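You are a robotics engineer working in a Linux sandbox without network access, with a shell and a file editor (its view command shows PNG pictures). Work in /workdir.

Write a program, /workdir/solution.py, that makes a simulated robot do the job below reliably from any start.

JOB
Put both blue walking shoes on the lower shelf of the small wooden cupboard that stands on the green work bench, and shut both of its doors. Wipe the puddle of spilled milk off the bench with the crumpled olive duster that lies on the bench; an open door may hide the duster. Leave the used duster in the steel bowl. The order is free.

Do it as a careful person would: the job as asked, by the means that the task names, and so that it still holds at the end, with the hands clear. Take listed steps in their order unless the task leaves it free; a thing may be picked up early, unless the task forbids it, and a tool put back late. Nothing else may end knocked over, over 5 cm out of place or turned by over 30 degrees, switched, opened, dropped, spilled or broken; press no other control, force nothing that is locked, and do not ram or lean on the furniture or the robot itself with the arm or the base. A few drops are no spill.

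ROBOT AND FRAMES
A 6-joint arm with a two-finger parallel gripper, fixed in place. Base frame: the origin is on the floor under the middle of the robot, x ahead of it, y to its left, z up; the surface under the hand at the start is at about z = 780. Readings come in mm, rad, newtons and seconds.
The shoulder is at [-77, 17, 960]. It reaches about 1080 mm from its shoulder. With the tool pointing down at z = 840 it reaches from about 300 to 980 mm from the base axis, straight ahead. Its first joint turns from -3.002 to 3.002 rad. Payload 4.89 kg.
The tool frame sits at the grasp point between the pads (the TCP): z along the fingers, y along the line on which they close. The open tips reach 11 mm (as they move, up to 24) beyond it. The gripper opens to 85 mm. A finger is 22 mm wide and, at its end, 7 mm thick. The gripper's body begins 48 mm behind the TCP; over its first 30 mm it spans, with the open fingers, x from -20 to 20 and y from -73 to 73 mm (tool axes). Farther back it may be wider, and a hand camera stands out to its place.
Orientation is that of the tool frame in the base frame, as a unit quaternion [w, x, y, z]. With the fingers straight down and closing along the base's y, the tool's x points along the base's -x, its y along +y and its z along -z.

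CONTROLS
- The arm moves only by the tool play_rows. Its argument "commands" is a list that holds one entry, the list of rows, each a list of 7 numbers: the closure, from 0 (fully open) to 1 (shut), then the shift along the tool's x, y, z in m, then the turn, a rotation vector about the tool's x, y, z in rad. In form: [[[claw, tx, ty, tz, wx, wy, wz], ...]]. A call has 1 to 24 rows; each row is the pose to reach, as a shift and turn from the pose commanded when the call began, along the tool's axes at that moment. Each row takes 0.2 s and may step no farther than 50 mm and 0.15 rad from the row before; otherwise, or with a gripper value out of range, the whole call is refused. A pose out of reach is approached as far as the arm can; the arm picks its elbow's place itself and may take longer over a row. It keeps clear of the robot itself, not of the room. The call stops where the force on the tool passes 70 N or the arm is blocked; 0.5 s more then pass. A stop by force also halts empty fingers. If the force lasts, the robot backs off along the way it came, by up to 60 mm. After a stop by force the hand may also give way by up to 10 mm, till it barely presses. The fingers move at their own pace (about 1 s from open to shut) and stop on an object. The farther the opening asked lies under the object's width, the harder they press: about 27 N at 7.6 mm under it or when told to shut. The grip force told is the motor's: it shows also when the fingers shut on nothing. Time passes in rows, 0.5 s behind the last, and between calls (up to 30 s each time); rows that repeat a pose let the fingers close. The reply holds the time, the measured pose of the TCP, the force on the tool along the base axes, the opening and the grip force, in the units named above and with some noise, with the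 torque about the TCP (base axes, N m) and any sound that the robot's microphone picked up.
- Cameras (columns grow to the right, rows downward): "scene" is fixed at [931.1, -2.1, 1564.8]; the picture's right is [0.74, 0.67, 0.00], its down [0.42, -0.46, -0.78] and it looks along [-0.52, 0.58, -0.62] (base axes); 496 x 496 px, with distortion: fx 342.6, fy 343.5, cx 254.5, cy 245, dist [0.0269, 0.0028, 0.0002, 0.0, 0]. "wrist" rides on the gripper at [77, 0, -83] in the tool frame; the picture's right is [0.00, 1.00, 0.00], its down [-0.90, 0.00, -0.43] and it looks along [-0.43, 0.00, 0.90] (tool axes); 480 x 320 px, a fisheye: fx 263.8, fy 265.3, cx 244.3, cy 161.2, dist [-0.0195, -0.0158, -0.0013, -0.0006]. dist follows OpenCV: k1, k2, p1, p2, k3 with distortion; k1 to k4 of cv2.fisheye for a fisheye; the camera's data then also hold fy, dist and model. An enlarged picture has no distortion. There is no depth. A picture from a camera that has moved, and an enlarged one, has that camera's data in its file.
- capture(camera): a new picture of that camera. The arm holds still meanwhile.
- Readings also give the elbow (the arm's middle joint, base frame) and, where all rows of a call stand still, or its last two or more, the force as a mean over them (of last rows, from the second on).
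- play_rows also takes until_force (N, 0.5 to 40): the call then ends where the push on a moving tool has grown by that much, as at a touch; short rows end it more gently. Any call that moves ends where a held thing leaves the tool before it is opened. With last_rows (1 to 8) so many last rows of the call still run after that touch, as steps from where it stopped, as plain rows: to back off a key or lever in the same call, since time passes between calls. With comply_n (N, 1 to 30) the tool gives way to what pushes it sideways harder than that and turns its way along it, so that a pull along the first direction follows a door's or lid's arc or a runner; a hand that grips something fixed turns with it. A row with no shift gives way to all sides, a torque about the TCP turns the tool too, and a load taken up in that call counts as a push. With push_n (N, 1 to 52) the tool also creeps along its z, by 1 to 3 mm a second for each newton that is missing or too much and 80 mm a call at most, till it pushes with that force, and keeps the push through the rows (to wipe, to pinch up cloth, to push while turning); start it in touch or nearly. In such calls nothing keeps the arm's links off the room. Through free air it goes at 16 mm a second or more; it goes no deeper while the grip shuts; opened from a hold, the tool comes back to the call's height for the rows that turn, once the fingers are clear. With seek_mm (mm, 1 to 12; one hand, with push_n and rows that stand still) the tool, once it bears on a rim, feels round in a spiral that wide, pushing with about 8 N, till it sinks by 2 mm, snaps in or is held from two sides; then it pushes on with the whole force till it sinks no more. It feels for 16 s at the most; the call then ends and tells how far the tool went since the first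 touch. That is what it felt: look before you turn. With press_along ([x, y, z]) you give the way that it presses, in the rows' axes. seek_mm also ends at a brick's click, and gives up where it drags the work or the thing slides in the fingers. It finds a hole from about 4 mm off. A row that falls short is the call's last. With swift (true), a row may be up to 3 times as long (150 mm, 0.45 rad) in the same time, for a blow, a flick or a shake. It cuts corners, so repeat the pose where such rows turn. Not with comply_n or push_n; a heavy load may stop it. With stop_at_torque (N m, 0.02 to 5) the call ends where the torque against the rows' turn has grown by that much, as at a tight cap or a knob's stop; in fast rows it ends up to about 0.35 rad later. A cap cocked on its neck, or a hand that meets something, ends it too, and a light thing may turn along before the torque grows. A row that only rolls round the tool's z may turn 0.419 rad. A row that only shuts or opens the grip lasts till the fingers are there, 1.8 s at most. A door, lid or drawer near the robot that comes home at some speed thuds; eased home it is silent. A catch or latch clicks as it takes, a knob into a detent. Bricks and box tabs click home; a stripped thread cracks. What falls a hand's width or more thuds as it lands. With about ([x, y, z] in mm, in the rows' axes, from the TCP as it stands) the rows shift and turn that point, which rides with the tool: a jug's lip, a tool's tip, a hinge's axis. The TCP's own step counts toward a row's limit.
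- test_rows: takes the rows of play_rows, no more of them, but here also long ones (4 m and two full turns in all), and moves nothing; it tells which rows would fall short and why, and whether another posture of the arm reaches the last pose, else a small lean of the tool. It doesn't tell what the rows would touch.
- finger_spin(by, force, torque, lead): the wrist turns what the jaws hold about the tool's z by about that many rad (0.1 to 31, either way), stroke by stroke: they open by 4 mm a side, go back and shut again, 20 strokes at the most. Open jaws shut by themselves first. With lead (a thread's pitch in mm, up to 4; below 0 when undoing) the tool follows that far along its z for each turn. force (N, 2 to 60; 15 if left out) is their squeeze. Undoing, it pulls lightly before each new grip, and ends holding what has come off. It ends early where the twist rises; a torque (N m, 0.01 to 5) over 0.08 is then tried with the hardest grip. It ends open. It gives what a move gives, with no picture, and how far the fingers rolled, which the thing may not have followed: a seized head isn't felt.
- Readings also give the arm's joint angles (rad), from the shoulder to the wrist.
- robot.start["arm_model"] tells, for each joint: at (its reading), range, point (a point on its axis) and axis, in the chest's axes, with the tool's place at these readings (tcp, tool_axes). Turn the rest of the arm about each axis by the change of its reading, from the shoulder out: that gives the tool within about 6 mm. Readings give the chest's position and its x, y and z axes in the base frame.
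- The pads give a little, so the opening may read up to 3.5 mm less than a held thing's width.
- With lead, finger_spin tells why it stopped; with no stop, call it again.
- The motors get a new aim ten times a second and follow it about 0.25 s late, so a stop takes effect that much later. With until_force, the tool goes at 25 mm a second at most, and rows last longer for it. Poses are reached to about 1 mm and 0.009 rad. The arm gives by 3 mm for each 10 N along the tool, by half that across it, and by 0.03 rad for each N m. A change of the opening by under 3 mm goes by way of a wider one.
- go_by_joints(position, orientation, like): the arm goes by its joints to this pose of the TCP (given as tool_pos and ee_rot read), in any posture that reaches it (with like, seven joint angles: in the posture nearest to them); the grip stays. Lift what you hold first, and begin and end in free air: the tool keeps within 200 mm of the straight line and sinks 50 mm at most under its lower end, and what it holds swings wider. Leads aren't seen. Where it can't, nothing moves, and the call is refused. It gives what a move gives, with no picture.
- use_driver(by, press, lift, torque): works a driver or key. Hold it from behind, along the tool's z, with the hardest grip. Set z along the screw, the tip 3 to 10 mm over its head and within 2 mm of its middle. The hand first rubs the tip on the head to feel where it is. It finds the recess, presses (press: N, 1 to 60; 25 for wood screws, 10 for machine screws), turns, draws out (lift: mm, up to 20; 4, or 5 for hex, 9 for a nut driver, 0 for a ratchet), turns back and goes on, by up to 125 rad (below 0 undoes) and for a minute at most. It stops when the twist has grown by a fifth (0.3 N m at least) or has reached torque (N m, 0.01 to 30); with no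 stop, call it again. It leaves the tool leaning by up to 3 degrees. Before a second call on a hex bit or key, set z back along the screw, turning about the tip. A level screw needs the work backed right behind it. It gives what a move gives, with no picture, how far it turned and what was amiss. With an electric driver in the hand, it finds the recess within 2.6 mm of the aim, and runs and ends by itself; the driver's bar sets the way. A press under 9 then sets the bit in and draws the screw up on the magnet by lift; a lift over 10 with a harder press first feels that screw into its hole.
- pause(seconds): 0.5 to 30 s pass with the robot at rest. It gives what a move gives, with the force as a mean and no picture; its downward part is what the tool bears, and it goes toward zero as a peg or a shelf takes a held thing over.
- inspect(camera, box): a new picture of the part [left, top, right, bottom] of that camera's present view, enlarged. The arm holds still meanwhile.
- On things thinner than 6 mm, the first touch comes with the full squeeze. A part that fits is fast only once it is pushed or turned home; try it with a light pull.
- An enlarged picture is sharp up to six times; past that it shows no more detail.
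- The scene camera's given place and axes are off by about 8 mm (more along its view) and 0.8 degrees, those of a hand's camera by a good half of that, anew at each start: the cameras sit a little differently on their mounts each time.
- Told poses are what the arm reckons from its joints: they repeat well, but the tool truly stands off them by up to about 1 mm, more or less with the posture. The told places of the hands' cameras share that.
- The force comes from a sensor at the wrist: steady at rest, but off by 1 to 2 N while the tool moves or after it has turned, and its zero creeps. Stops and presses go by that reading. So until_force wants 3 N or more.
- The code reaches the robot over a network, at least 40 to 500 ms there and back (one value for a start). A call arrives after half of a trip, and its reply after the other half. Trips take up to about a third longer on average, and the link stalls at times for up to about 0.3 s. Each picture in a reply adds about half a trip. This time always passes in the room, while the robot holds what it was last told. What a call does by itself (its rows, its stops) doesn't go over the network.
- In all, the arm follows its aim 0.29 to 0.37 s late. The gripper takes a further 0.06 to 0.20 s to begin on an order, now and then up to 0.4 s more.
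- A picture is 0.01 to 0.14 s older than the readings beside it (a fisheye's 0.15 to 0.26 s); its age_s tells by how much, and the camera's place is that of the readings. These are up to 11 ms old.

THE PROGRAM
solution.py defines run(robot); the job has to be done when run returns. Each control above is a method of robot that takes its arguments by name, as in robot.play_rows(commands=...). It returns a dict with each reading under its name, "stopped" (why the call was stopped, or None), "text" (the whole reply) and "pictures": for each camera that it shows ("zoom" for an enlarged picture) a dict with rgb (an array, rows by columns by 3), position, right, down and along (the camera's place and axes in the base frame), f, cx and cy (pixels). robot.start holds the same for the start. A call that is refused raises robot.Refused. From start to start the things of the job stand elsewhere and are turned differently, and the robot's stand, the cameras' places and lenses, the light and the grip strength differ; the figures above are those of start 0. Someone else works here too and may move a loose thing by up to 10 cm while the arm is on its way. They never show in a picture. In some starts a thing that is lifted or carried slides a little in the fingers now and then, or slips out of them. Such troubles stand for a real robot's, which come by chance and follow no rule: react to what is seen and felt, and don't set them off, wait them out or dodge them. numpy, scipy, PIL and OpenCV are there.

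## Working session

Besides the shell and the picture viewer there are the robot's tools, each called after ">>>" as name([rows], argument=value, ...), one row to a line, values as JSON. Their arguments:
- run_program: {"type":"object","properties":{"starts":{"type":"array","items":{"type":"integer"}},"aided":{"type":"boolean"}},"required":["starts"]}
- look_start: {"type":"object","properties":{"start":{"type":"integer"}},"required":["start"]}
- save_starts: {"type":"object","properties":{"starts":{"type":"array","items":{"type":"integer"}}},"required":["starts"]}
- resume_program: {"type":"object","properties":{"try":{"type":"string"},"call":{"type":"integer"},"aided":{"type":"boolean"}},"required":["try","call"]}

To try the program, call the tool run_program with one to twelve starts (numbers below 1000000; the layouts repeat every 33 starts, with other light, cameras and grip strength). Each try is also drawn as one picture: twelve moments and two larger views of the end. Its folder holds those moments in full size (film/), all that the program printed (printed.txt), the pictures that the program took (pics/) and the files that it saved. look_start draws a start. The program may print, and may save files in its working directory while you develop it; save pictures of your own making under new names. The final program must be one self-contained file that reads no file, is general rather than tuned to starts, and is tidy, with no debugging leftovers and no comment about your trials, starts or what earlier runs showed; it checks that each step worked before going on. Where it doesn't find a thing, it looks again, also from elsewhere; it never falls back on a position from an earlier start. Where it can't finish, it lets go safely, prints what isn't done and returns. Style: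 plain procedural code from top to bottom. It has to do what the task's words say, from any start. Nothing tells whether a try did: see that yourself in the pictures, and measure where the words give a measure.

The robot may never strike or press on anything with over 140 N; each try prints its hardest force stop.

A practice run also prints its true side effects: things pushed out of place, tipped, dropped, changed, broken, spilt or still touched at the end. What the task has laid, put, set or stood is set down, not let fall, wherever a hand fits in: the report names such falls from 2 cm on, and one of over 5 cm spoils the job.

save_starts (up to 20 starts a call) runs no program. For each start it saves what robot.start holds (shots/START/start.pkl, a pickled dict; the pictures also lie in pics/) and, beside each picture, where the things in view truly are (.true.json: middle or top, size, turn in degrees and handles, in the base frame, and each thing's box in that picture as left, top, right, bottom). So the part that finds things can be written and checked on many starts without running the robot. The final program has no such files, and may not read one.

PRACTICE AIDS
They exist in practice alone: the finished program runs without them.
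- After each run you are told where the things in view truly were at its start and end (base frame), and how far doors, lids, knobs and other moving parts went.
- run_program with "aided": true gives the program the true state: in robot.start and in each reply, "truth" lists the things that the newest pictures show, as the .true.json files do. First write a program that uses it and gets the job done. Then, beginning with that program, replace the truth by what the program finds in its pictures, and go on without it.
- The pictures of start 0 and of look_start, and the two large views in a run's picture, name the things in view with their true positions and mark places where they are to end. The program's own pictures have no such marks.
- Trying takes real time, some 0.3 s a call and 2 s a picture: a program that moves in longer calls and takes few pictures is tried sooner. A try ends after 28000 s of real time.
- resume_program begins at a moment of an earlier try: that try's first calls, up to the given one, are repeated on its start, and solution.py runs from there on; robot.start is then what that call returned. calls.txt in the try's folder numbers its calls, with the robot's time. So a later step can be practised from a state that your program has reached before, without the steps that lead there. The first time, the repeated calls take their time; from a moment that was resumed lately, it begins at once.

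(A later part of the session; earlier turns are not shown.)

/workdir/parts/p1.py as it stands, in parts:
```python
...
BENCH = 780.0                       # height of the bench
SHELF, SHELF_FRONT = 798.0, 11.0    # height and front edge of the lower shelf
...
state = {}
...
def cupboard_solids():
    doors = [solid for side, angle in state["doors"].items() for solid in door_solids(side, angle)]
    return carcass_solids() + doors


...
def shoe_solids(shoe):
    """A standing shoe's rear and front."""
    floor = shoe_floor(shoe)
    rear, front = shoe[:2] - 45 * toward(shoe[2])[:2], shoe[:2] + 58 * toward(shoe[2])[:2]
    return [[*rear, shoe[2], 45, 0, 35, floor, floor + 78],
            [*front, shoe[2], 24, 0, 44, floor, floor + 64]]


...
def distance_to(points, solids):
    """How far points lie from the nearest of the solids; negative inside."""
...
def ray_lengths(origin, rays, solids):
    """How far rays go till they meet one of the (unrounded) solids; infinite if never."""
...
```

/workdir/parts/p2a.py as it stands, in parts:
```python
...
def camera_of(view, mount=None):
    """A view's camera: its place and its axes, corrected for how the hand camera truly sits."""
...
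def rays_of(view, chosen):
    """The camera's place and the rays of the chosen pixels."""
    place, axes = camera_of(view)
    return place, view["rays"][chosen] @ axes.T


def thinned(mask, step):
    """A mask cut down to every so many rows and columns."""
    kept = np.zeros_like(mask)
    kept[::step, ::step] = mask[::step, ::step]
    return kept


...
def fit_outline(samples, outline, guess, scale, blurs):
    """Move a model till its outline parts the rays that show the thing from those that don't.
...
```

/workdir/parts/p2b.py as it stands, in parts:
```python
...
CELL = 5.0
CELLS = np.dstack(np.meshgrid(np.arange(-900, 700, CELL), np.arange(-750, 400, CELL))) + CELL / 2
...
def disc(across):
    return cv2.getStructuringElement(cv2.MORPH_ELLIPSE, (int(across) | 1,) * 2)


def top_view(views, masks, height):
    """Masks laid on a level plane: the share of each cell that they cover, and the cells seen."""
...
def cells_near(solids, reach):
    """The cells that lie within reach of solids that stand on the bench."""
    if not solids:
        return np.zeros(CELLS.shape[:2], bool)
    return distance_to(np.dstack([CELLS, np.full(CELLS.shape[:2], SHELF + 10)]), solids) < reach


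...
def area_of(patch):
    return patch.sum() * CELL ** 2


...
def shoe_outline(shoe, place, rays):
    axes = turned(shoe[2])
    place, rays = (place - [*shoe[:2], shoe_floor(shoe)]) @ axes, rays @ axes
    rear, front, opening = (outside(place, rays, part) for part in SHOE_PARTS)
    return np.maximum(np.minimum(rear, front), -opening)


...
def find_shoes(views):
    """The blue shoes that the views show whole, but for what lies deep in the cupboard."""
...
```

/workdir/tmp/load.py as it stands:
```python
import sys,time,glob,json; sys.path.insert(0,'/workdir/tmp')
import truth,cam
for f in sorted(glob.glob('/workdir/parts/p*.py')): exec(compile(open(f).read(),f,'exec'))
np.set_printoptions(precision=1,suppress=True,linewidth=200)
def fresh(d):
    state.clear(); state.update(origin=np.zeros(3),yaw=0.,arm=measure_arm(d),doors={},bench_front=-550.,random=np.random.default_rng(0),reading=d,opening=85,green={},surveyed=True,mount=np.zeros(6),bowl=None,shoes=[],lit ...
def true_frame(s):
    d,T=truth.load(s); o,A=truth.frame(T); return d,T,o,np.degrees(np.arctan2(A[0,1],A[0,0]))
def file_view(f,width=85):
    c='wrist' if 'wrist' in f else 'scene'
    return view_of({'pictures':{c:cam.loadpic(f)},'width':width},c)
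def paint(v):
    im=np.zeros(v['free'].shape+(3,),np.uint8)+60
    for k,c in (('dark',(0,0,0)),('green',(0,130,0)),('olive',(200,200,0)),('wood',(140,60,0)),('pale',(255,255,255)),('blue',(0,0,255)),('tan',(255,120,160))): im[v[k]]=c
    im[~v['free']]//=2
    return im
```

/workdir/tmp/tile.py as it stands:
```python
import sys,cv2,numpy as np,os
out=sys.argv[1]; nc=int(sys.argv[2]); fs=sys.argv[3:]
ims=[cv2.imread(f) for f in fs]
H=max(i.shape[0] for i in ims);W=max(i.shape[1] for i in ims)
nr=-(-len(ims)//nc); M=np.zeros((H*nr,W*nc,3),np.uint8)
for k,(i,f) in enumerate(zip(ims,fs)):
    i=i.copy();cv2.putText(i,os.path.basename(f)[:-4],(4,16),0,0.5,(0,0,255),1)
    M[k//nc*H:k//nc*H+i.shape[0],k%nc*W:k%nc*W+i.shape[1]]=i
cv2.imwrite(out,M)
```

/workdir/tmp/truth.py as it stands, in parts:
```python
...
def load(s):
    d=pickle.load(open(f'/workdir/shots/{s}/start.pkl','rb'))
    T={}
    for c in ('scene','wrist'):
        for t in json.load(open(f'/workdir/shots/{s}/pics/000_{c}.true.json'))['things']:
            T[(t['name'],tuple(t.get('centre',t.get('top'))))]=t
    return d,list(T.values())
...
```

```bash
cd /workdir && nproc; free -g; cat runs/011_start10/log.txt | cut -c1-240; cat runs/011_start12/log.txt | cut -c1-240; head -40 runs/011_start15/log.txt | cut -c1-240
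```

```text
2
               total        used        free      shared  buff/cache   available
Mem:               3           0           3           0           0           3
Swap:              0           0           0
[22|28] survey [711.3 596.1   0. ] -45.18 {-1: np.float64(95.36999592299564), 1: np.float64(80.3565118549851)} [-1.4  1.5 -3.4] [ 0.6 -0.4  0. ] -550.0 [array([ 178.8, -274.7,  277.7]), array([ -88.9, -184.8,  262.9])] [-502.5 -427.5] [-416
[33|39] shoes [ -90.6 -187.7  262.8] [ 174.9 -275.9  277.8]
[33|47] move [ -90.6 -187.7  262.8] (-60, 0, 36, 0, 1, 85) [-100. -240. -240.] 4
[50|61] hover [ -90.6 -187.7  262.8] [ -88.2 -187.9  264. ] 0.87
[76|92] carried True [ -99.6 -240.4 -239.8] 64.0
[79|96]    ! [ -69.5 -292.5  816.5  -59.7   -0.2] w 64.0 [-0.5, -1.2, -0.8] stopped in row 14: TOUCH 
[91|110] shoes [ -97.4 -243.2  119.4] [ 175.2 -274.6  277.9]
[91|111] move [ -97.4 -243.2  119.4] (-38, 0, 44, 28, 0, 85) [-85.  77.  90.] 3
[102|120] hover [ -97.4 -243.2  119.4] [ -95.4 -239.1  119.6] 0.93
[109|124]    ! [ -68.7 -285.1  853.2  119.5   28.2] w 85.1 [-1.5, 0.5, 1.5] stopped in row 10: TOUCH 
[120|135] shoes [ -30.4 -192.2  116.9] [ 177.9 -273.   277.8]
[120|136] move [ -30.4 -192.2  116.9] (-38, 0, 44, 28, 0, 85) [-85.  77.  90.] 3
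[126|141] hover [ -30.4 -192.2  116.9] [ -32.8 -191.   117.4] 0.92
[150|168] carried True [-83.4  77.9  89.6] 67.3
[152|172]    ! [-83.9  39.9 844.1  89.7  28.3] w 67.3 [-0.1, 0.9, -0.5] stopped in row 9: TOUCH 
[164|188] shoes [-80.   78.7  89.5] [ 179.  -274.4  277.9]
[187|221] shoes [-74.9 171.3  88. ] [ 179.2 -274.7  277.6]
[187|223] move [ 179.2 -274.7  277.6] (-52, -26, 58, 0, 0, 30) [ 100. -200.   60.] 3
[200|239] hover [ 179.2 -274.7  277.6] [ 177.6 -276.3  278.4] 0.87
[217|266] carried True [  99.7 -199.6   60.1] 7.3
[220|272]    ! [  96.5 -257.7  839.    60.     0.2] w 7.3 [-0.1, 0.2, -1.1] stopped in row 14: TOUCH 
[234|291] shoes [-75.8 171.4  89. ] [  89.  -201.3   69.3]
[234|292] move [  89.  -201.3   69.3] (-38, 0, 44, 28, 0, 85) [35.2 76.1 83. ] 2
[241|301] hover [  89.  -201.3   69.3] [  91.9 -200.2   69.4] 0.93
[264|339] carried True [36.3 75.8 82.9] 67.7
[266|344]    ! [ 31.7  38.8 843.   82.7  28.5] w 67.7 [-0.3, -0.2, -1.1] stopped in row 9: TOUCH 
[273|356] shoes [-75.3 172.1  88.6] [38.2 79.5 82.6]
[284|372]    ! [ 30.8  25.5 850.8  82.6  45. ] w 30.0 [-0.1, 0.3, -0.4] stopped in row 14: TOUCH 
[290|382] shoes [-74.2 172.6  86.7] [ 59.5 163.3  77.5]
[296|390] doors {-1: np.float64(95.0), 1: np.float64(83.0)}
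[296|390] door -1 95.0 [[  50.   90.   55. 1100.  248.]] 14.46
[321|424]    ! [ -22.1  -35.1 1113.    89.8   54.3] w 0.0 [-2.6, -3.2, 1.6] stopped in row 4: TOUCH click
[321|424] tip [ -22.   -17.2 1100.2]
[326|431] doors {-1: np.float64(0.0), 1: np.float64(82.0)}
[326|431] door 1 82.0 [[ 120.   90.   55. 1100.  248.]] 15.53
[347|462]    ! [  22.   -35.1 1112.6   90.3   55.1] w 0.0 [-1.3, -0.4, 0.5] stopped in row 22: TOUCH click
[347|462] tip [  21.9  -17.1 1100. ]
[353|470] doors {-1: np.float64(1.0), 1: np.float64(0.0)}
[20|25] survey [1058.7  175.8    0. ] -45.14 {-1: np.float64(94.07855123228993), 1: np.float64(80.25403819289598)} [0.2 1.  6.9] [ 0.4 -0.3 -0.2] -545.0 [array([ -19. , -341.1,    3.3]), array([-124. , -154.8,   57.5])] [-617.5 -442.5] [-40
[35|38] shoes [-124.5 -152.8   56.9] [ -16.7 -339.3    2. ]
[35|41] move [-124.5 -152.8   56.9] (-38, 0, 44, 28, 0, 85) [-130.   89.   90.] 3
[48|50] hover [-124.5 -152.8   56.9] [-122.8 -151.    58.1] 0.9
[70|75] carried True [-130.6   88.6   90.1] 67.5
[72|79]    ! [-130.1   51.5  842.5   90.1   27.8] w 67.5 [0.5, 0.0, -1.2] stopped in row 9: TOUCH 
[85|92] shoes [-129.7   89.    89.6] [ -16.5 -341.     2. ]
[96|100]    ! [-130.1   12.8  849.7   89.7   45. ] w 29.7 [0.2, -0.2, 0.3] stopped in row 11: TOUCH 
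[108|111] shoes [-140.8  158.7   91.4] [ -16.6 -341.5    2.1]
[108|112] move [ -16.6 -341.5    2.1] (-38, 0, 44, 28, 0, 85) [-39.8  52.1  83. ] 2
[117|119] hover [ -16.6 -341.5    2.1] [ -13.4 -340.4    2. ] 0.92
[142|139] carried True [-40.9  52.2  83.4] 67.5
[145|141]    ! [-45.4  14.1 842.4  83.3  28.4] w 67.5 [0.3, 0.0, 0.1] stopped in row 9: TOUCH 
[152|149] shoes [-139.9  159.2   91.8] [-43.5  53.9  83.4]
[161|159]    ! [-55.6 -47.4 850.5  83.4  44.9] w 30.4 [0.2, -0.1, -0.3] stopped in row 9: TOUCH 
[167|168] shoes [-139.1  159.    91.3] [-38.9  94.5  83.1]
[184|189] shoes [-29.  170.9  81.5] [-139.9  159.4   90.9]
[189|198] doors {-1: np.float64(94.0), 1: np.float64(80.0)}
[189|198] door -1 94.0 [[  40.   90.   55. 1100.  248.]] 18.4
[214|240]    ! [ -22.2  -33.3 1113.4   90.1   54.6] w 0.0 [-2.0, -0.6, 0.5] stopped in row 5: TOUCH click
[214|240] tip [ -22.2  -15.4 1100.6]
[219|249] doors {-1: np.float64(2.0), 1: np.float64(80.0)}
[219|249] door 1 80.0 [[  80.   90.   68. 1100.  248.]] 9.12
[240|281]    ! [  21.7  -33.4 1108.    89.9   68.1] w 0.0 [-1.6, -0.7, 0.6] stopped in row 22: TOUCH click
[240|281] tip [  21.7  -13.  1099.8]
[244|291] doors {-1: np.float64(0.0), 1: np.float64(1.0)}
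[20|26] survey [ 723.5 -179.3    0. ] -89.99 {-1: np.float64(94.90649870012199), 1: np.float64(80.19580664076327)} [0.3 1.8 2.2] [ 0.1 -0.5 -0.2] -550.0 [array([-124.9, -195.3,  240.8]), array([ -61.1, -497.5,  183. ])] [-502.5 -402.5] [-41
[32|37] shoes [-125.5 -194.   241. ] [ -62.9 -494.4  182.5]
[32|44] move [ -62.9 -494.4  182.5] (-38, 0, 42, 20, 1, 85) [ -20. -400. -210.] 2
[41|52] hover [ -62.9 -494.4  182.5] [ -63.3 -491.5  181.5] 0.89
[54|66] carried True [ -20.  -399.7 -210. ] 67.2
[58|70]    ! [  14.3 -419.1  823.2  -29.9  -20.4] w 67.2 [0.2, -0.3, -0.7] stopped in row 14: TOUCH 
[71|85] shoes [-124.6 -192.6  240.9] [ -21.4 -400.6  150.7]
[71|87] move [ -21.4 -400.6  150.7] (-38, 0, 44, 28, 0, 85) [-145.   77.   90.] 6
[82|96] hover [ -21.4 -400.6  150.7] [ -23.4 -400.8  150.6] 0.9
[116|127] carried True [-145.6   77.3   90.2] 66.8
[118|128]    ! [-145.5   39.1  852.5   90.3   27.9] w 66.8 [0.2, -0.1, -1.5] stopped in row 6: TOUCH 
[130|139] shoes [-146.9   76.1   91.1] [-123.8 -194.9  241.1]
[130|141] move [-146.9   76.1   91.1] (-38, 0, 44, 28, 0, 85) [-145.   77.   90.] 2
[136|146] hover [-146.9   76.1   91.1] [-148.1   79.5   91.1] 0.92
[147|158] carried True [-144.9   76.7   90. ] 68.4
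[150|162]    ! [-144.9   39.2  842.8   90.    28.1] w 68.4 [0.1, -0.4, -0.7] stopped in row 9: TOUCH 
[162|179] shoes [-146.1   74.    90.1] [-123.9 -195.   241. ]
[162|180] move [-146.1   74.    90.1] (-38, 0, 44, 28, 0, 85) [-145.   77.   90.] 2
[168|188] hover [-146.1   74.    90.1] [-147.4   77.6   90.1] 0.93
[179|204] carried True [-144.9   76.6   90. ] 68.0
[181|209]    ! [-144.9   39.5  844.6   90.    27.7] w 68.0 [-0.1, 0.0, -1.8] stopped in row 8: TOUCH 
[193|227] shoes [-146.    73.9   89.7] [-123.7 -195.3  241. ]
[193|228] move [-146.    73.9   89.7] (-38, 0, 44, 28, 0, 85) [-145.   77.   90.] 2
[199|237] hover [-146.    73.9   89.7] [-147.2   78.1   89.5] 0.93
[210|253] carried True [-145.2   77.    90. ] 68.4
[213|257]    ! [-144.8   38.9  843.3   90.    27.8] w 68.4 [-0.1, 0.0, -1.0] stopped in row 8: TOUCH 
[225|275] shoes [-145.9   72.9   89.8] [-124.  -195.1  241.1]
[225|276] move [-145.9   72.9   89.8] (-38, 0, 44, 28, 0, 85) [-145.   77.   90.] 2
[231|285] hover [-145.9   72.9   89.8] [-146.6   76.7   89.6] 0.92
[242|300] carried True [-144.6   77.1   90.1] 68.4
[245|304]    ! [-145.1   39.1  843.2   90.1   28.1] w 68.4 [0.5, -0.3, -0.9] stopped in row 9: TOUCH 
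[256|325] shoes [-146.8   73.8   90.5] [-124.2 -195.2  240.8]
[256|326] move [-146.8   73.8   90.5] (-38, 0, 44, 28, 0, 85) [-145.   77.   90.] 2
[263|335] hover [-146.8   73.8   90.5] [-147.3   77.    90.1] 0.92
[273|351] carried True [-145.1   77.2   90.1] 68.4
[276|356]    ! [-144.9   39.1  842.3   90.    28.2] w 68.4 [-0.2, -0.5, 0.1] stopped in row 9: TOUCH 
[287|375] shoes [-146.2   73.6   90.2] [-123.7 -194.7  241. ]
[287|376] move [-146.2   73.6   90.2] (-38, 0, 44, 28, 0, 85) [-145.   77.   90.] 2
[293|385] hover [-146.2   73.6   90.2] [-147.5   77.3   90.1] 0.93
[304|399] carried True [-145.1   76.8   90.2] 68.0
```

```bash
cd /workdir && P=runs/011_start0/pics; python3 tmp/tile.py tmp/a.png 3 $P/020_wrist.png $P/024_wrist.png $P/027_wrist.png $P/031_wrist.png $P/196_wrist.png $P/199_wrist.png $P/208_wrist.png $P/211_wrist.png $P/216_wrist.png
```

```text
(no output)
```

View /workdir/tmp/a.png

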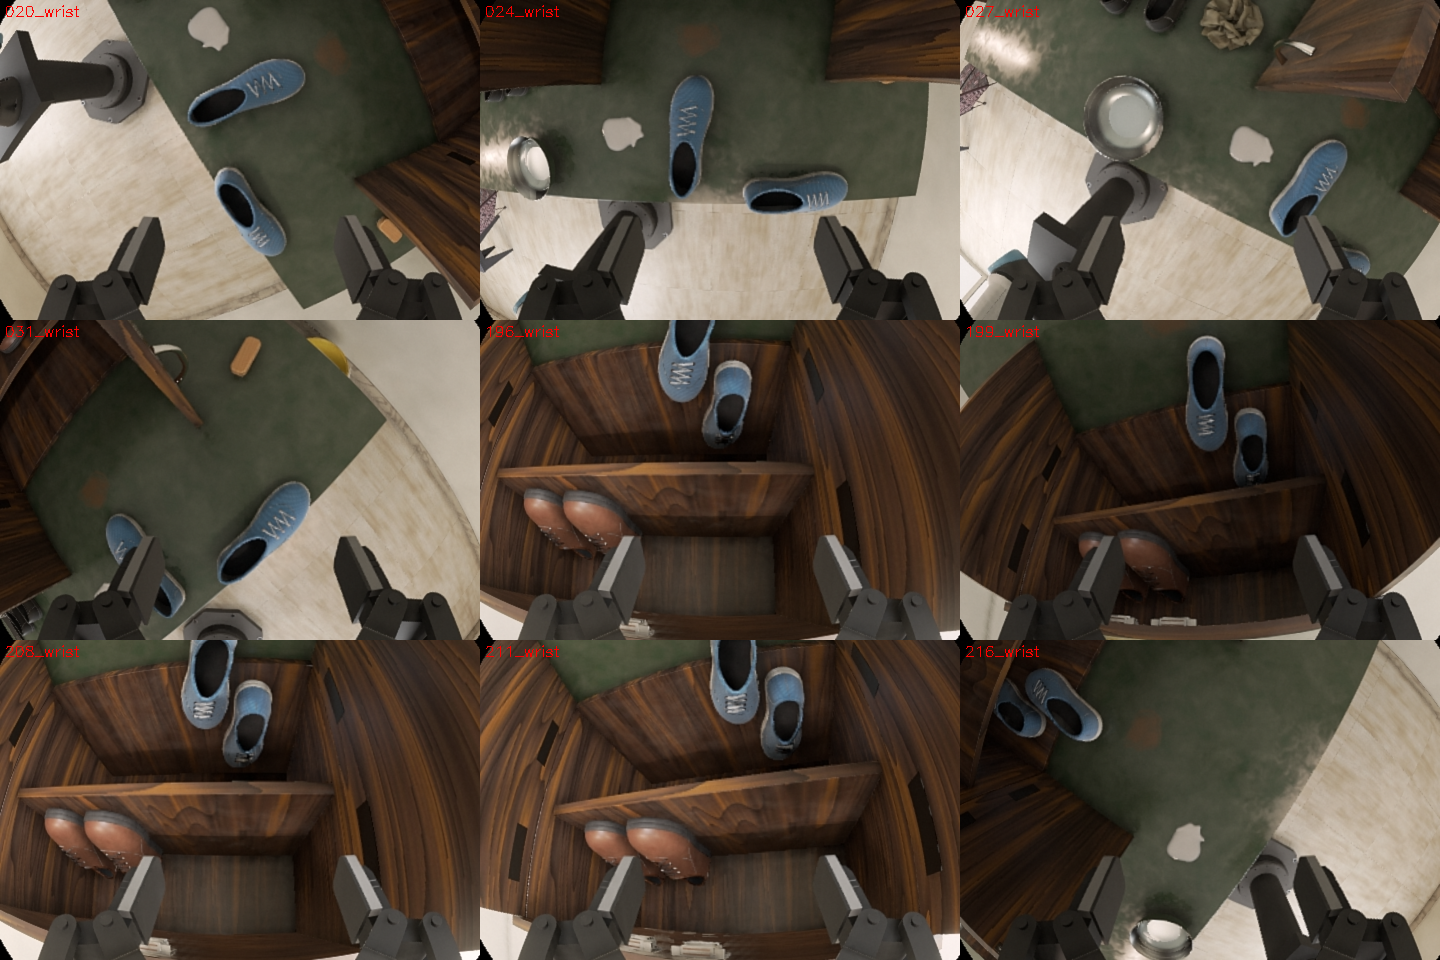

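```bash
cd /workdir && cat > tmp/t5.py <<'EOF'
exec(open('/workdir/tmp/load.py').read())
d,T,o,yaw=true_frame(0); fresh(d)
state.update(origin=np.array([529.4,973.5,0]),yaw=0.06,doors={-1:95.4,1:80.3},mount=np.r_[0.5,-1.5,-2.4,np.radians([0.5,-0.4,0.1])])
file_view('/workdir/runs/011_start0/pics/000_wrist.png')
_fit=fit_shoe
def fit_shoe(views,guess,others,blurs):
    r=_fit(views,guess,others,blurs)
    if blurs[-1]<0.01: print('      fit',r[0],round(r[1],2))
    return r
ims=[]
for n in sys.argv[1:]:
    v=file_view(f'/workdir/runs/011_start0/pics/{n}_wrist.png')
    print(n); t=time.time(); print('  ->',find_shoes([v]),round(time.time()-t,1))
    ims.append(paint(v))
while len(ims)%3: ims.append(ims[0]*0)
cv2.imwrite('/workdir/tmp/a.png',np.vstack([np.hstack(ims[i:i+3]) for i in range(0,len(ims),3)])[...,::-1])
EOF
python3 tmp/t5.py 020 024 031 199 208 216 219 222 227
```

```text
020
      fit [ -77.5 -384.7   83.1] 0.91
      fit [ -78.  -386.6  262.3] 0.44
      fit [ 164.1 -518.9   -0.7] 0.71
      fit [ 161.3 -525.6  185.9] 0.55
  -> [array([ -77.5, -384.7,   83.1])] 0.5
024
      fit [ -78.4 -388.6   84.1] 0.84
      fit [ -81.6 -414.5  264. ] 0.41
      fit [  28.  -540.8    6. ] 0.6
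      fit [  36.3 -536.6  195. ] 0.61
  -> [array([ -78.4, -388.6,   84.1])] 0.4
031
      fit [ 161.1 -518.8    0.3] 0.75
      fit [ 154.2 -523.6  187.8] 0.47
  -> [] 0.3
199
      fit [-87.1  -7.2  74.9] 0.78
      fit [-100.2   16.3  273.3] 0.34
      fit [-147.   172.5   81.6] 0.81
      fit [-143.5  171.2  259.8] 0.56
  -> [array([-87.1,  -7.2,  74.9]), array([-147. ,  172.5,   81.6])] 0.5
208
      fit [-84.1  84.8 169.7] 0.5
      fit [-123.8  114.7  322.7] 0.44
      fit [-117.2  134.4  122.9] 0.41
      fit [-123.3  116.2  321.7] 0.45
  -> [] 0.5
216
      fit [-85.1  25.3  78.8] 0.77
      fit [-101.7   32.3  270.8] 0.43
      fit [-157.6  175.7   89.4] 0.64
      fit [-154.7  168.5  270.2] 0.55
  -> [array([-85.1,  25.3,  78.8])] 0.4
219
  -> [] 0.1
222
  -> [] 0.1
227
      fit [-149.   169.4   84.7] 0.65
      fit [-109.8  120.9  305.1] 0.49
      fit [-86.2  30.1  79. ] 0.69
      fit [-100.5   60.5  268.2] 0.45
  -> [] 0.5
```

View /workdir/tmp/a.png

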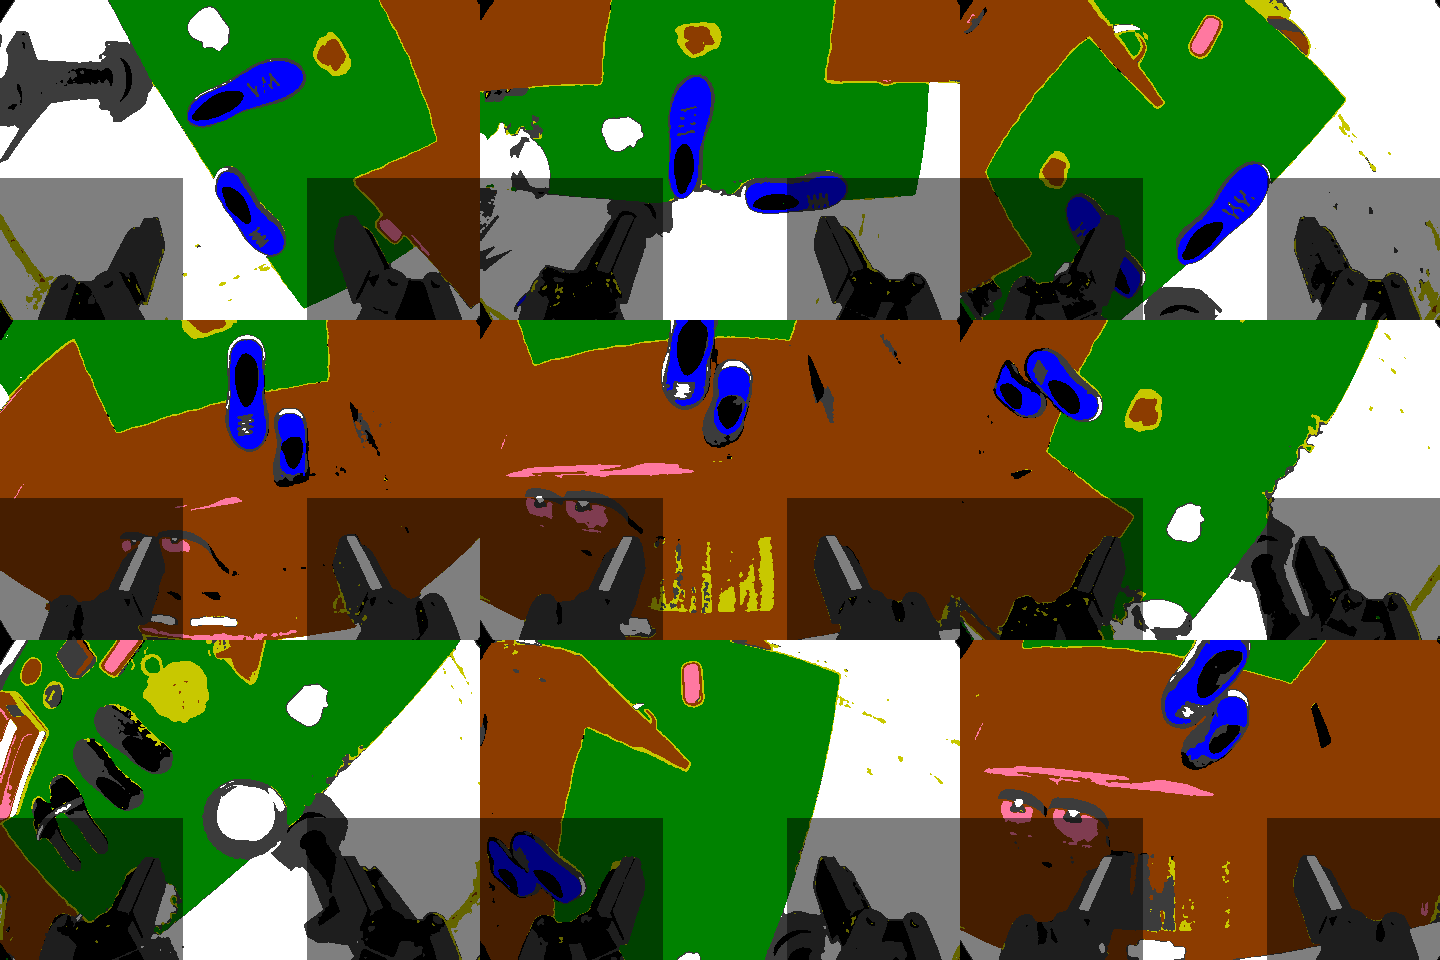

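```bash
cd /workdir && python3 - <<'EOF'
s=open('parts/p2b.py').read()
i=s.index('def fit_shoe(')
s=s[:i]+'''def shoe_sample(view):
    """The camera's place, the rays that tell a shoe's blue from the rest, and which are blue.

    Also gives how far each ray gets. Soles, laces and the cupboard's shadow are left out."""
    over = max(camera_of(view)[0][2] - BENCH - 40, 100)
    plain = view["blue"] | view["green"] | view["wood"] | view["olive"] | view["dark"]
    trim = (cv2.dilate(view["blue"].astype(np.uint8), disc(11000 / over)) > 0) & ~plain
    chosen = thinned(view["free"] & ~trim, 2 if over > 300 else 3)
    place, rays = rays_of(view, chosen)
    depth = place[1] + rays[:, 1] * (SHELF + 45 - place[2]) / np.minimum(rays[:, 2], -1e-3)
    lit = (depth < 210) | ~view["dark"][chosen]
    length = ray_lengths(place, rays, cupboard_solids()).clip(0, 5000)
    return place, rays[lit], view["blue"][chosen][lit], length[lit]


def fit_shoe(samples, guess, others, blurs):
    """Fit a shoe to what the other shoes leave of the samples. Gives its place and how well it fits."""
    nearby = []
    for place, rays, blue, length in samples:
        far = np.linalg.norm(place - [*guess[:2], BENCH + 40])
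        hidden = (length < far - 60) | (length < far + 200) & (place[2] + length * rays[:, 2] > 885)
        near = (shoe_outline(guess, place, rays) < 0.02 + 3 * max(blurs)) & ~hidden
        for other in others:
            near[near] = shoe_outline(other, place, rays[near]) > 0.008
        every = np.flatnonzero(near)[::near.sum() // (2500 if min(blurs) < 0.01 else 500) + 1]
        nearby.append((place, rays[every], blue[every]))
    if sum(sample[2].sum() for sample in nearby) < 25:
        return np.array(guess, float), 0.0
    return fit_outline(nearby, shoe_outline, guess, [15, 15, 8], blurs)


def find_shoes(views):
    """The blue shoes that the views show well and whole, and those that they only hint at."""
    def best(fits):
        return max(fits, key=lambda fitted: fitted[1])

    samples = [shoe_sample(view) for view in views]
    blue, seen = top_view(views, [view["blue"] for view in views], BENCH + 55)
    blue[(CELLS[..., 1] < state["bench_front"] - 60) | (abs(CELLS[..., 0]) > 600)] = 0
    around, shoes = np.dstack([*np.mgrid[-28:29, -28:29][::-1] * CELL, np.full((57, 57), SHELF + 20)]), []
    while len(shoes) < 2 and area_of(blue) > 1500:
        guesses = []
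        for heading in np.arange(0, 180, 22.5):
            gap = distance_to(around, shoe_solids(np.array([0, 0, heading])))
            score = cv2.filter2D(blue, -1, (gap < 0) - 0.3 * (gap < 20))
            guesses += [np.r_[CELLS.reshape(-1, 2)[score.argmax()], heading + flip] for flip in (0, 180)]
        rough = best(fit_shoe(samples, guess, shoes, (0.025, 0.012)) for guess in guesses)[0]
        shoes.append(fit_shoe(samples, rough, shoes, (0.012, 0.005))[0])
        blue[cells_near(shoe_solids(shoes[-1]), 15)] = 0
    sure, hinted = [], []
    for k, shoe in enumerate(shoes):
        shoes[k], fit = fit_shoe(samples, shoe, shoes[:k] + shoes[k + 1:], (0.008, 0.004))
        covered = cells_near(shoe_solids(shoes[k]), 0)
        whole = (seen | (CELLS[..., 1] > 150))[covered].sum() > 0.9 * covered.sum()
        note("      fit", shoes[k], fit, whole)
        (sure if fit > 0.8 and whole else hinted).append(shoes[k])
    return sure, hinted
'''
open('parts/p2b.py','w').write(s)
EOF
cat >> tmp/load.py <<'EOF'
def note(*a): print(*[round(float(x),2) if isinstance(x,(float,np.floating)) else x for x in a])
RUNS={'011_start0':(0,[529.4,973.5],0.06,[0.5,-1.5,-2.4,0.5,-0.4,0.1]),'011_start10':(10,[711.3,596.1],-45.18,[-1.4,1.5,-3.4,0.6,-0.4,0]),'011_start12':(12,[1058.7,175.8],-45.14,[0.2,1,6.9,0.4,-0.3,-0.2]),'011_start15':(15,[723.5,-179.3],-89.99,[0.3,1.8,2.2,0.1,-0.5,-0.2])}
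def as_run(r):
    s,o,yaw,m=RUNS[r]; d=true_frame(s)[0]; fresh(d)
    state.update(origin=np.array([*o,0]),yaw=yaw,doors={-1:95.,1:80.3},mount=np.r_[m[:3],np.radians(m[3:])])
    file_view(f'/workdir/runs/{r}/pics/000_wrist.png')
EOF
cat > tmp/t5.py <<'EOF'
exec(open('/workdir/tmp/load.py').read())
r=sys.argv[1]; as_run(r)
fs=[f'/workdir/runs/{r}/pics/{n}_wrist.png' for n in sys.argv[2:]] or sorted(glob.glob(f'/workdir/runs/{r}/pics/*_wrist.png'))[:55]
for f in fs:
    out=[]
    def note(*a): out.append(f'{a[1].round()} {a[2]:.2f}{"" if a[3] else " part"}')
    v=file_view(f); t=time.time(); find_shoes([v]); print(f[-13:-10],' | '.join(out),f'  {time.time()-t:.1f}s')
EOF
python3 tmp/t5.py 011_start0
```

```text
000 [ -79. -383.   84.] 0.90 part | [ 169. -538.  173.] 1.00 part   1.0s
005 [ -82. -388.   80.] 0.99 part   0.5s
009 [ -78. -388.   82.] 0.98 part   0.5s
012 [ 164. -513.    1.] 0.93 | [ -79. -382.   84.] 0.92   1.0s
016 [ 163. -515.  360.] 0.90 | [ -90. -386.   74.] 1.00 part   1.1s
020 [ -77. -384.   83.] 0.93 | [ 166. -517.   -1.] 0.92   1.0s
024 [ -78. -387.   84.] 0.93 | [ 169. -519.  358.] 0.91 part   1.0s
027 [ -72. -391.   83.] 1.00 part   0.5s
031 [ 162. -518.  359.] 0.92   0.5s
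037    0.0s
040    0.0s
044 [ -93. -384.   66.] 1.00 part   0.5s
048 [ 165. -515.  360.] 0.91 | [ -77. -383.   83.] 0.93   1.0s
052 [ 168. -512.  362.] 1.00 part | [ -79. -380.   84.] 0.93 part   1.1s
063 [   4. -405.   71.] 0.94 | [ 123. -600.  302.] 0.99 part   0.8s
067 [ 161. -515.  361.] 0.92 | [   2. -402.   73.] 0.95 part   1.0s
070 [   4. -408.   71.] 0.94 | [ 163. -519.   -1.] 0.94   1.1s
074 [   4. -405.   76.] 0.94 part | [ 166. -517.    1.] 0.86 part   1.0s
078 [   3. -406.   72.] 0.93 | [ 161. -519.  360.] 0.97 part   1.0s
083    0.0s
087    0.0s
090    0.0s
094 [ 166. -515.  360.] 0.90 | [   6. -403.   70.] 0.96 part   1.0s
097 [ 167. -512.  362.] 0.98 part | [   4. -401.   71.] 0.91   1.0s
114 [-158.   -1.   90.] 0.85   0.5s
117 [ 161. -516.  360.] 0.93   0.5s
121 [-159.   -3.   94.] 0.87 | [ 164. -519.   -1.] 0.94   1.0s
124 [ 166. -518.  361.] 0.90 part   0.5s
128 [ 161. -519.  361.] 0.98 part   0.5s
131 [-159.   -3.   94.] 0.84   0.6s
135 [-160.   13.   91.] 1.00 part   0.5s
138    0.0s
142 [ 165. -515.  360.] 0.90 | [-158.   -6.   90.] 0.85   1.1s
151 [-148.  176.   82.] 0.92   0.6s
156 [ 161. -516.  360.] 0.92   0.6s
159 [ 163. -519.  359.] 0.93 | [-150.  175.   85.] 0.78   1.1s
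162 [ 166. -516.  363.] 0.91 part   0.5s
166 [ 161. -519.    1.] 0.96 part   0.5s
170 [-148.  177.   83.] 0.93   0.5s
174    0.0s
177 [ 166. -515.    0.] 0.91 | [-252.   75.   13.] 0.92 part   0.9s
180 [ 168. -513.  362.] 0.95 part   0.6s
196 [-87.  -3.  76.] 0.83 part | [-148.  176.   83.] 0.91   1.0s
199 [-87.  -7.  75.] 0.85 | [-147.  176.   82.] 0.86   1.0s
208 [-85.  28.  77.] 0.93 | [-148.  177.   83.] 0.93   1.1s
211 [-147.  176.   83.] 0.94 | [-84.  28.  77.] 0.92 part   1.1s
216 [-86.  27.  79.] 0.90 | [-160.  180.   92.] 0.66   1.1s
219    0.0s
222    0.0s
227 [-87.  30.  79.] 0.96 | [-149.  177.   84.] 0.97   1.0s
230 [-148.  176.   83.] 0.93 | [-86.  30.  80.] 0.99 part   1.0s
234    0.0s
237 [-83.  28.  77.] 0.85 part | [-257.   99.  170.] 0.90 part   0.9s
242 [-88.  26.  81.] 0.88 | [-158.  178.   92.] 0.75   1.1s
247 [-87.  29.  80.] 0.95 | [-151.  175.   88.] 0.88   1.0s
```

```bash
cd /workdir && (python3 tmp/t5.py 011_start10 > tmp/pa.txt & python3 tmp/t5.py 011_start12 > tmp/pb.txt; wait); cat tmp/pa.txt; echo; cat tmp/pb.txt
```

```text
000 [ -98. -179.  263.] 1.00 part | [ 177. -270.  277.] 0.94   4.0s
005 [ -90. -186.  263.] 0.95 | [ 180. -278.  276.] 0.88 part   3.2s
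008 [ -86. -182.  264.] 0.94   1.6s
013 [ -89. -181.  263.] 0.94 | [ 183. -272.  278.] 0.95   2.6s
017 [ 179. -274.  277.] 0.93 | [ -93. -187.  262.] 0.91 part   2.7s
021 [ -91. -187.  263.] 0.94 | [ 179. -280.  277.] 0.92 part   2.6s
025 [ -92. -182.  257.] 1.00 part | [ 175. -276.  278.] 0.92   2.4s
030 [ 184. -279.  272.] 0.97 part | [ -88. -187.  264.] 0.93 part   1.4s
052 [ -97. -243.  120.] 0.93 | [ 179. -278.  278.] 0.89 part   2.9s
056 [-102. -241.  121.] 0.92 | [ 176. -275.  278.] 0.92   2.8s
061 [ 182. -268.  274.] 0.96 part | [ -96. -239.  120.] 0.94   1.5s
073 [ -30. -191.  117.] 0.94 | [ 184. -276.  279.] 0.96 part   2.8s
076 [ -36. -189.  119.] 0.94 | [ 178. -272.  278.] 0.93   2.8s
080 [ 181. -275.  277.] 0.94 part | [ -33. -191.  118.] 0.91   1.9s
098 [-80.  80.  90.] 0.95   1.6s
101 [ 179. -274.  278.] 0.92 | [-83.  82.  92.] 0.86   0.9s
111 [-74. 176.  88.] 0.91   0.6s
114 [ 179. -274.  277.] 0.92 | [-87. 183.  97.] 0.67   1.0s
119 [ 180. -276.  279.] 0.84   0.6s
135 [-76. 178.  89.] 0.93   0.6s
139 [  88. -201.   69.] 0.92   0.5s
142 [  92. -200.  429.] 0.93   0.6s
157 [-75. 177.  89.] 0.96 | [38. 79. 83.] 0.94   1.1s
166 [ 61. 168.  77.] 0.96 | [-74. 176.  87.] 0.95   1.0s
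171 [-75. 179.  88.] 0.82 | [ 61. 175.  77.] 0.75   0.9s
181 [ 58. 176.  80.] 0.70   0.5s
191    0.0s

000 [ -21. -340.  363.] 0.96 part   2.0s
005 [ -18. -339.    3.] 0.91 | [-124. -152.   58.] 0.91   3.2s
009 [-122. -154.   56.] 0.86 | [  -9. -349.  356.] 0.98 part   2.3s
013 [ -18. -339.    3.] 0.91 | [-124. -154.   59.] 0.90   2.6s
016 [ -24. -340.    4.] 0.98 part | [-129. -158.   58.] 0.94   2.8s
021 [-124. -153.   57.] 0.90 | [ -14. -343.  358.] 0.86 part   2.6s
025 [ -17. -339.  362.] 0.91 | [-123. -151.   58.] 0.91 part   2.7s
030 [ -14. -340.  361.] 0.91 part | [-123. -151.   58.] 0.90 part   1.5s
050 [-129.   90.   90.] 0.91   1.3s
053 [ -16. -340.  362.] 0.89   1.7s
064 [-140.  162.   92.] 0.90   1.5s
068 [ -16. -341.  362.] 0.90   1.6s
073 [ -13. -340.  362.] 0.92 part   0.8s
089 [-44.  53.  83.] 0.93 | [-141.  163.   93.] 0.93   2.3s
098 [-39.  95.  83.] 0.94 | [-140.  163.   93.] 0.94   2.7s
108 [-28. 176.  81.] 0.93 | [-140.  163.   91.] 0.92   2.2s
113 [-145.  161.   95.] 0.82 | [-28. 175.  83.] 0.84   2.3s
124    0.1s
134    0.1s
```

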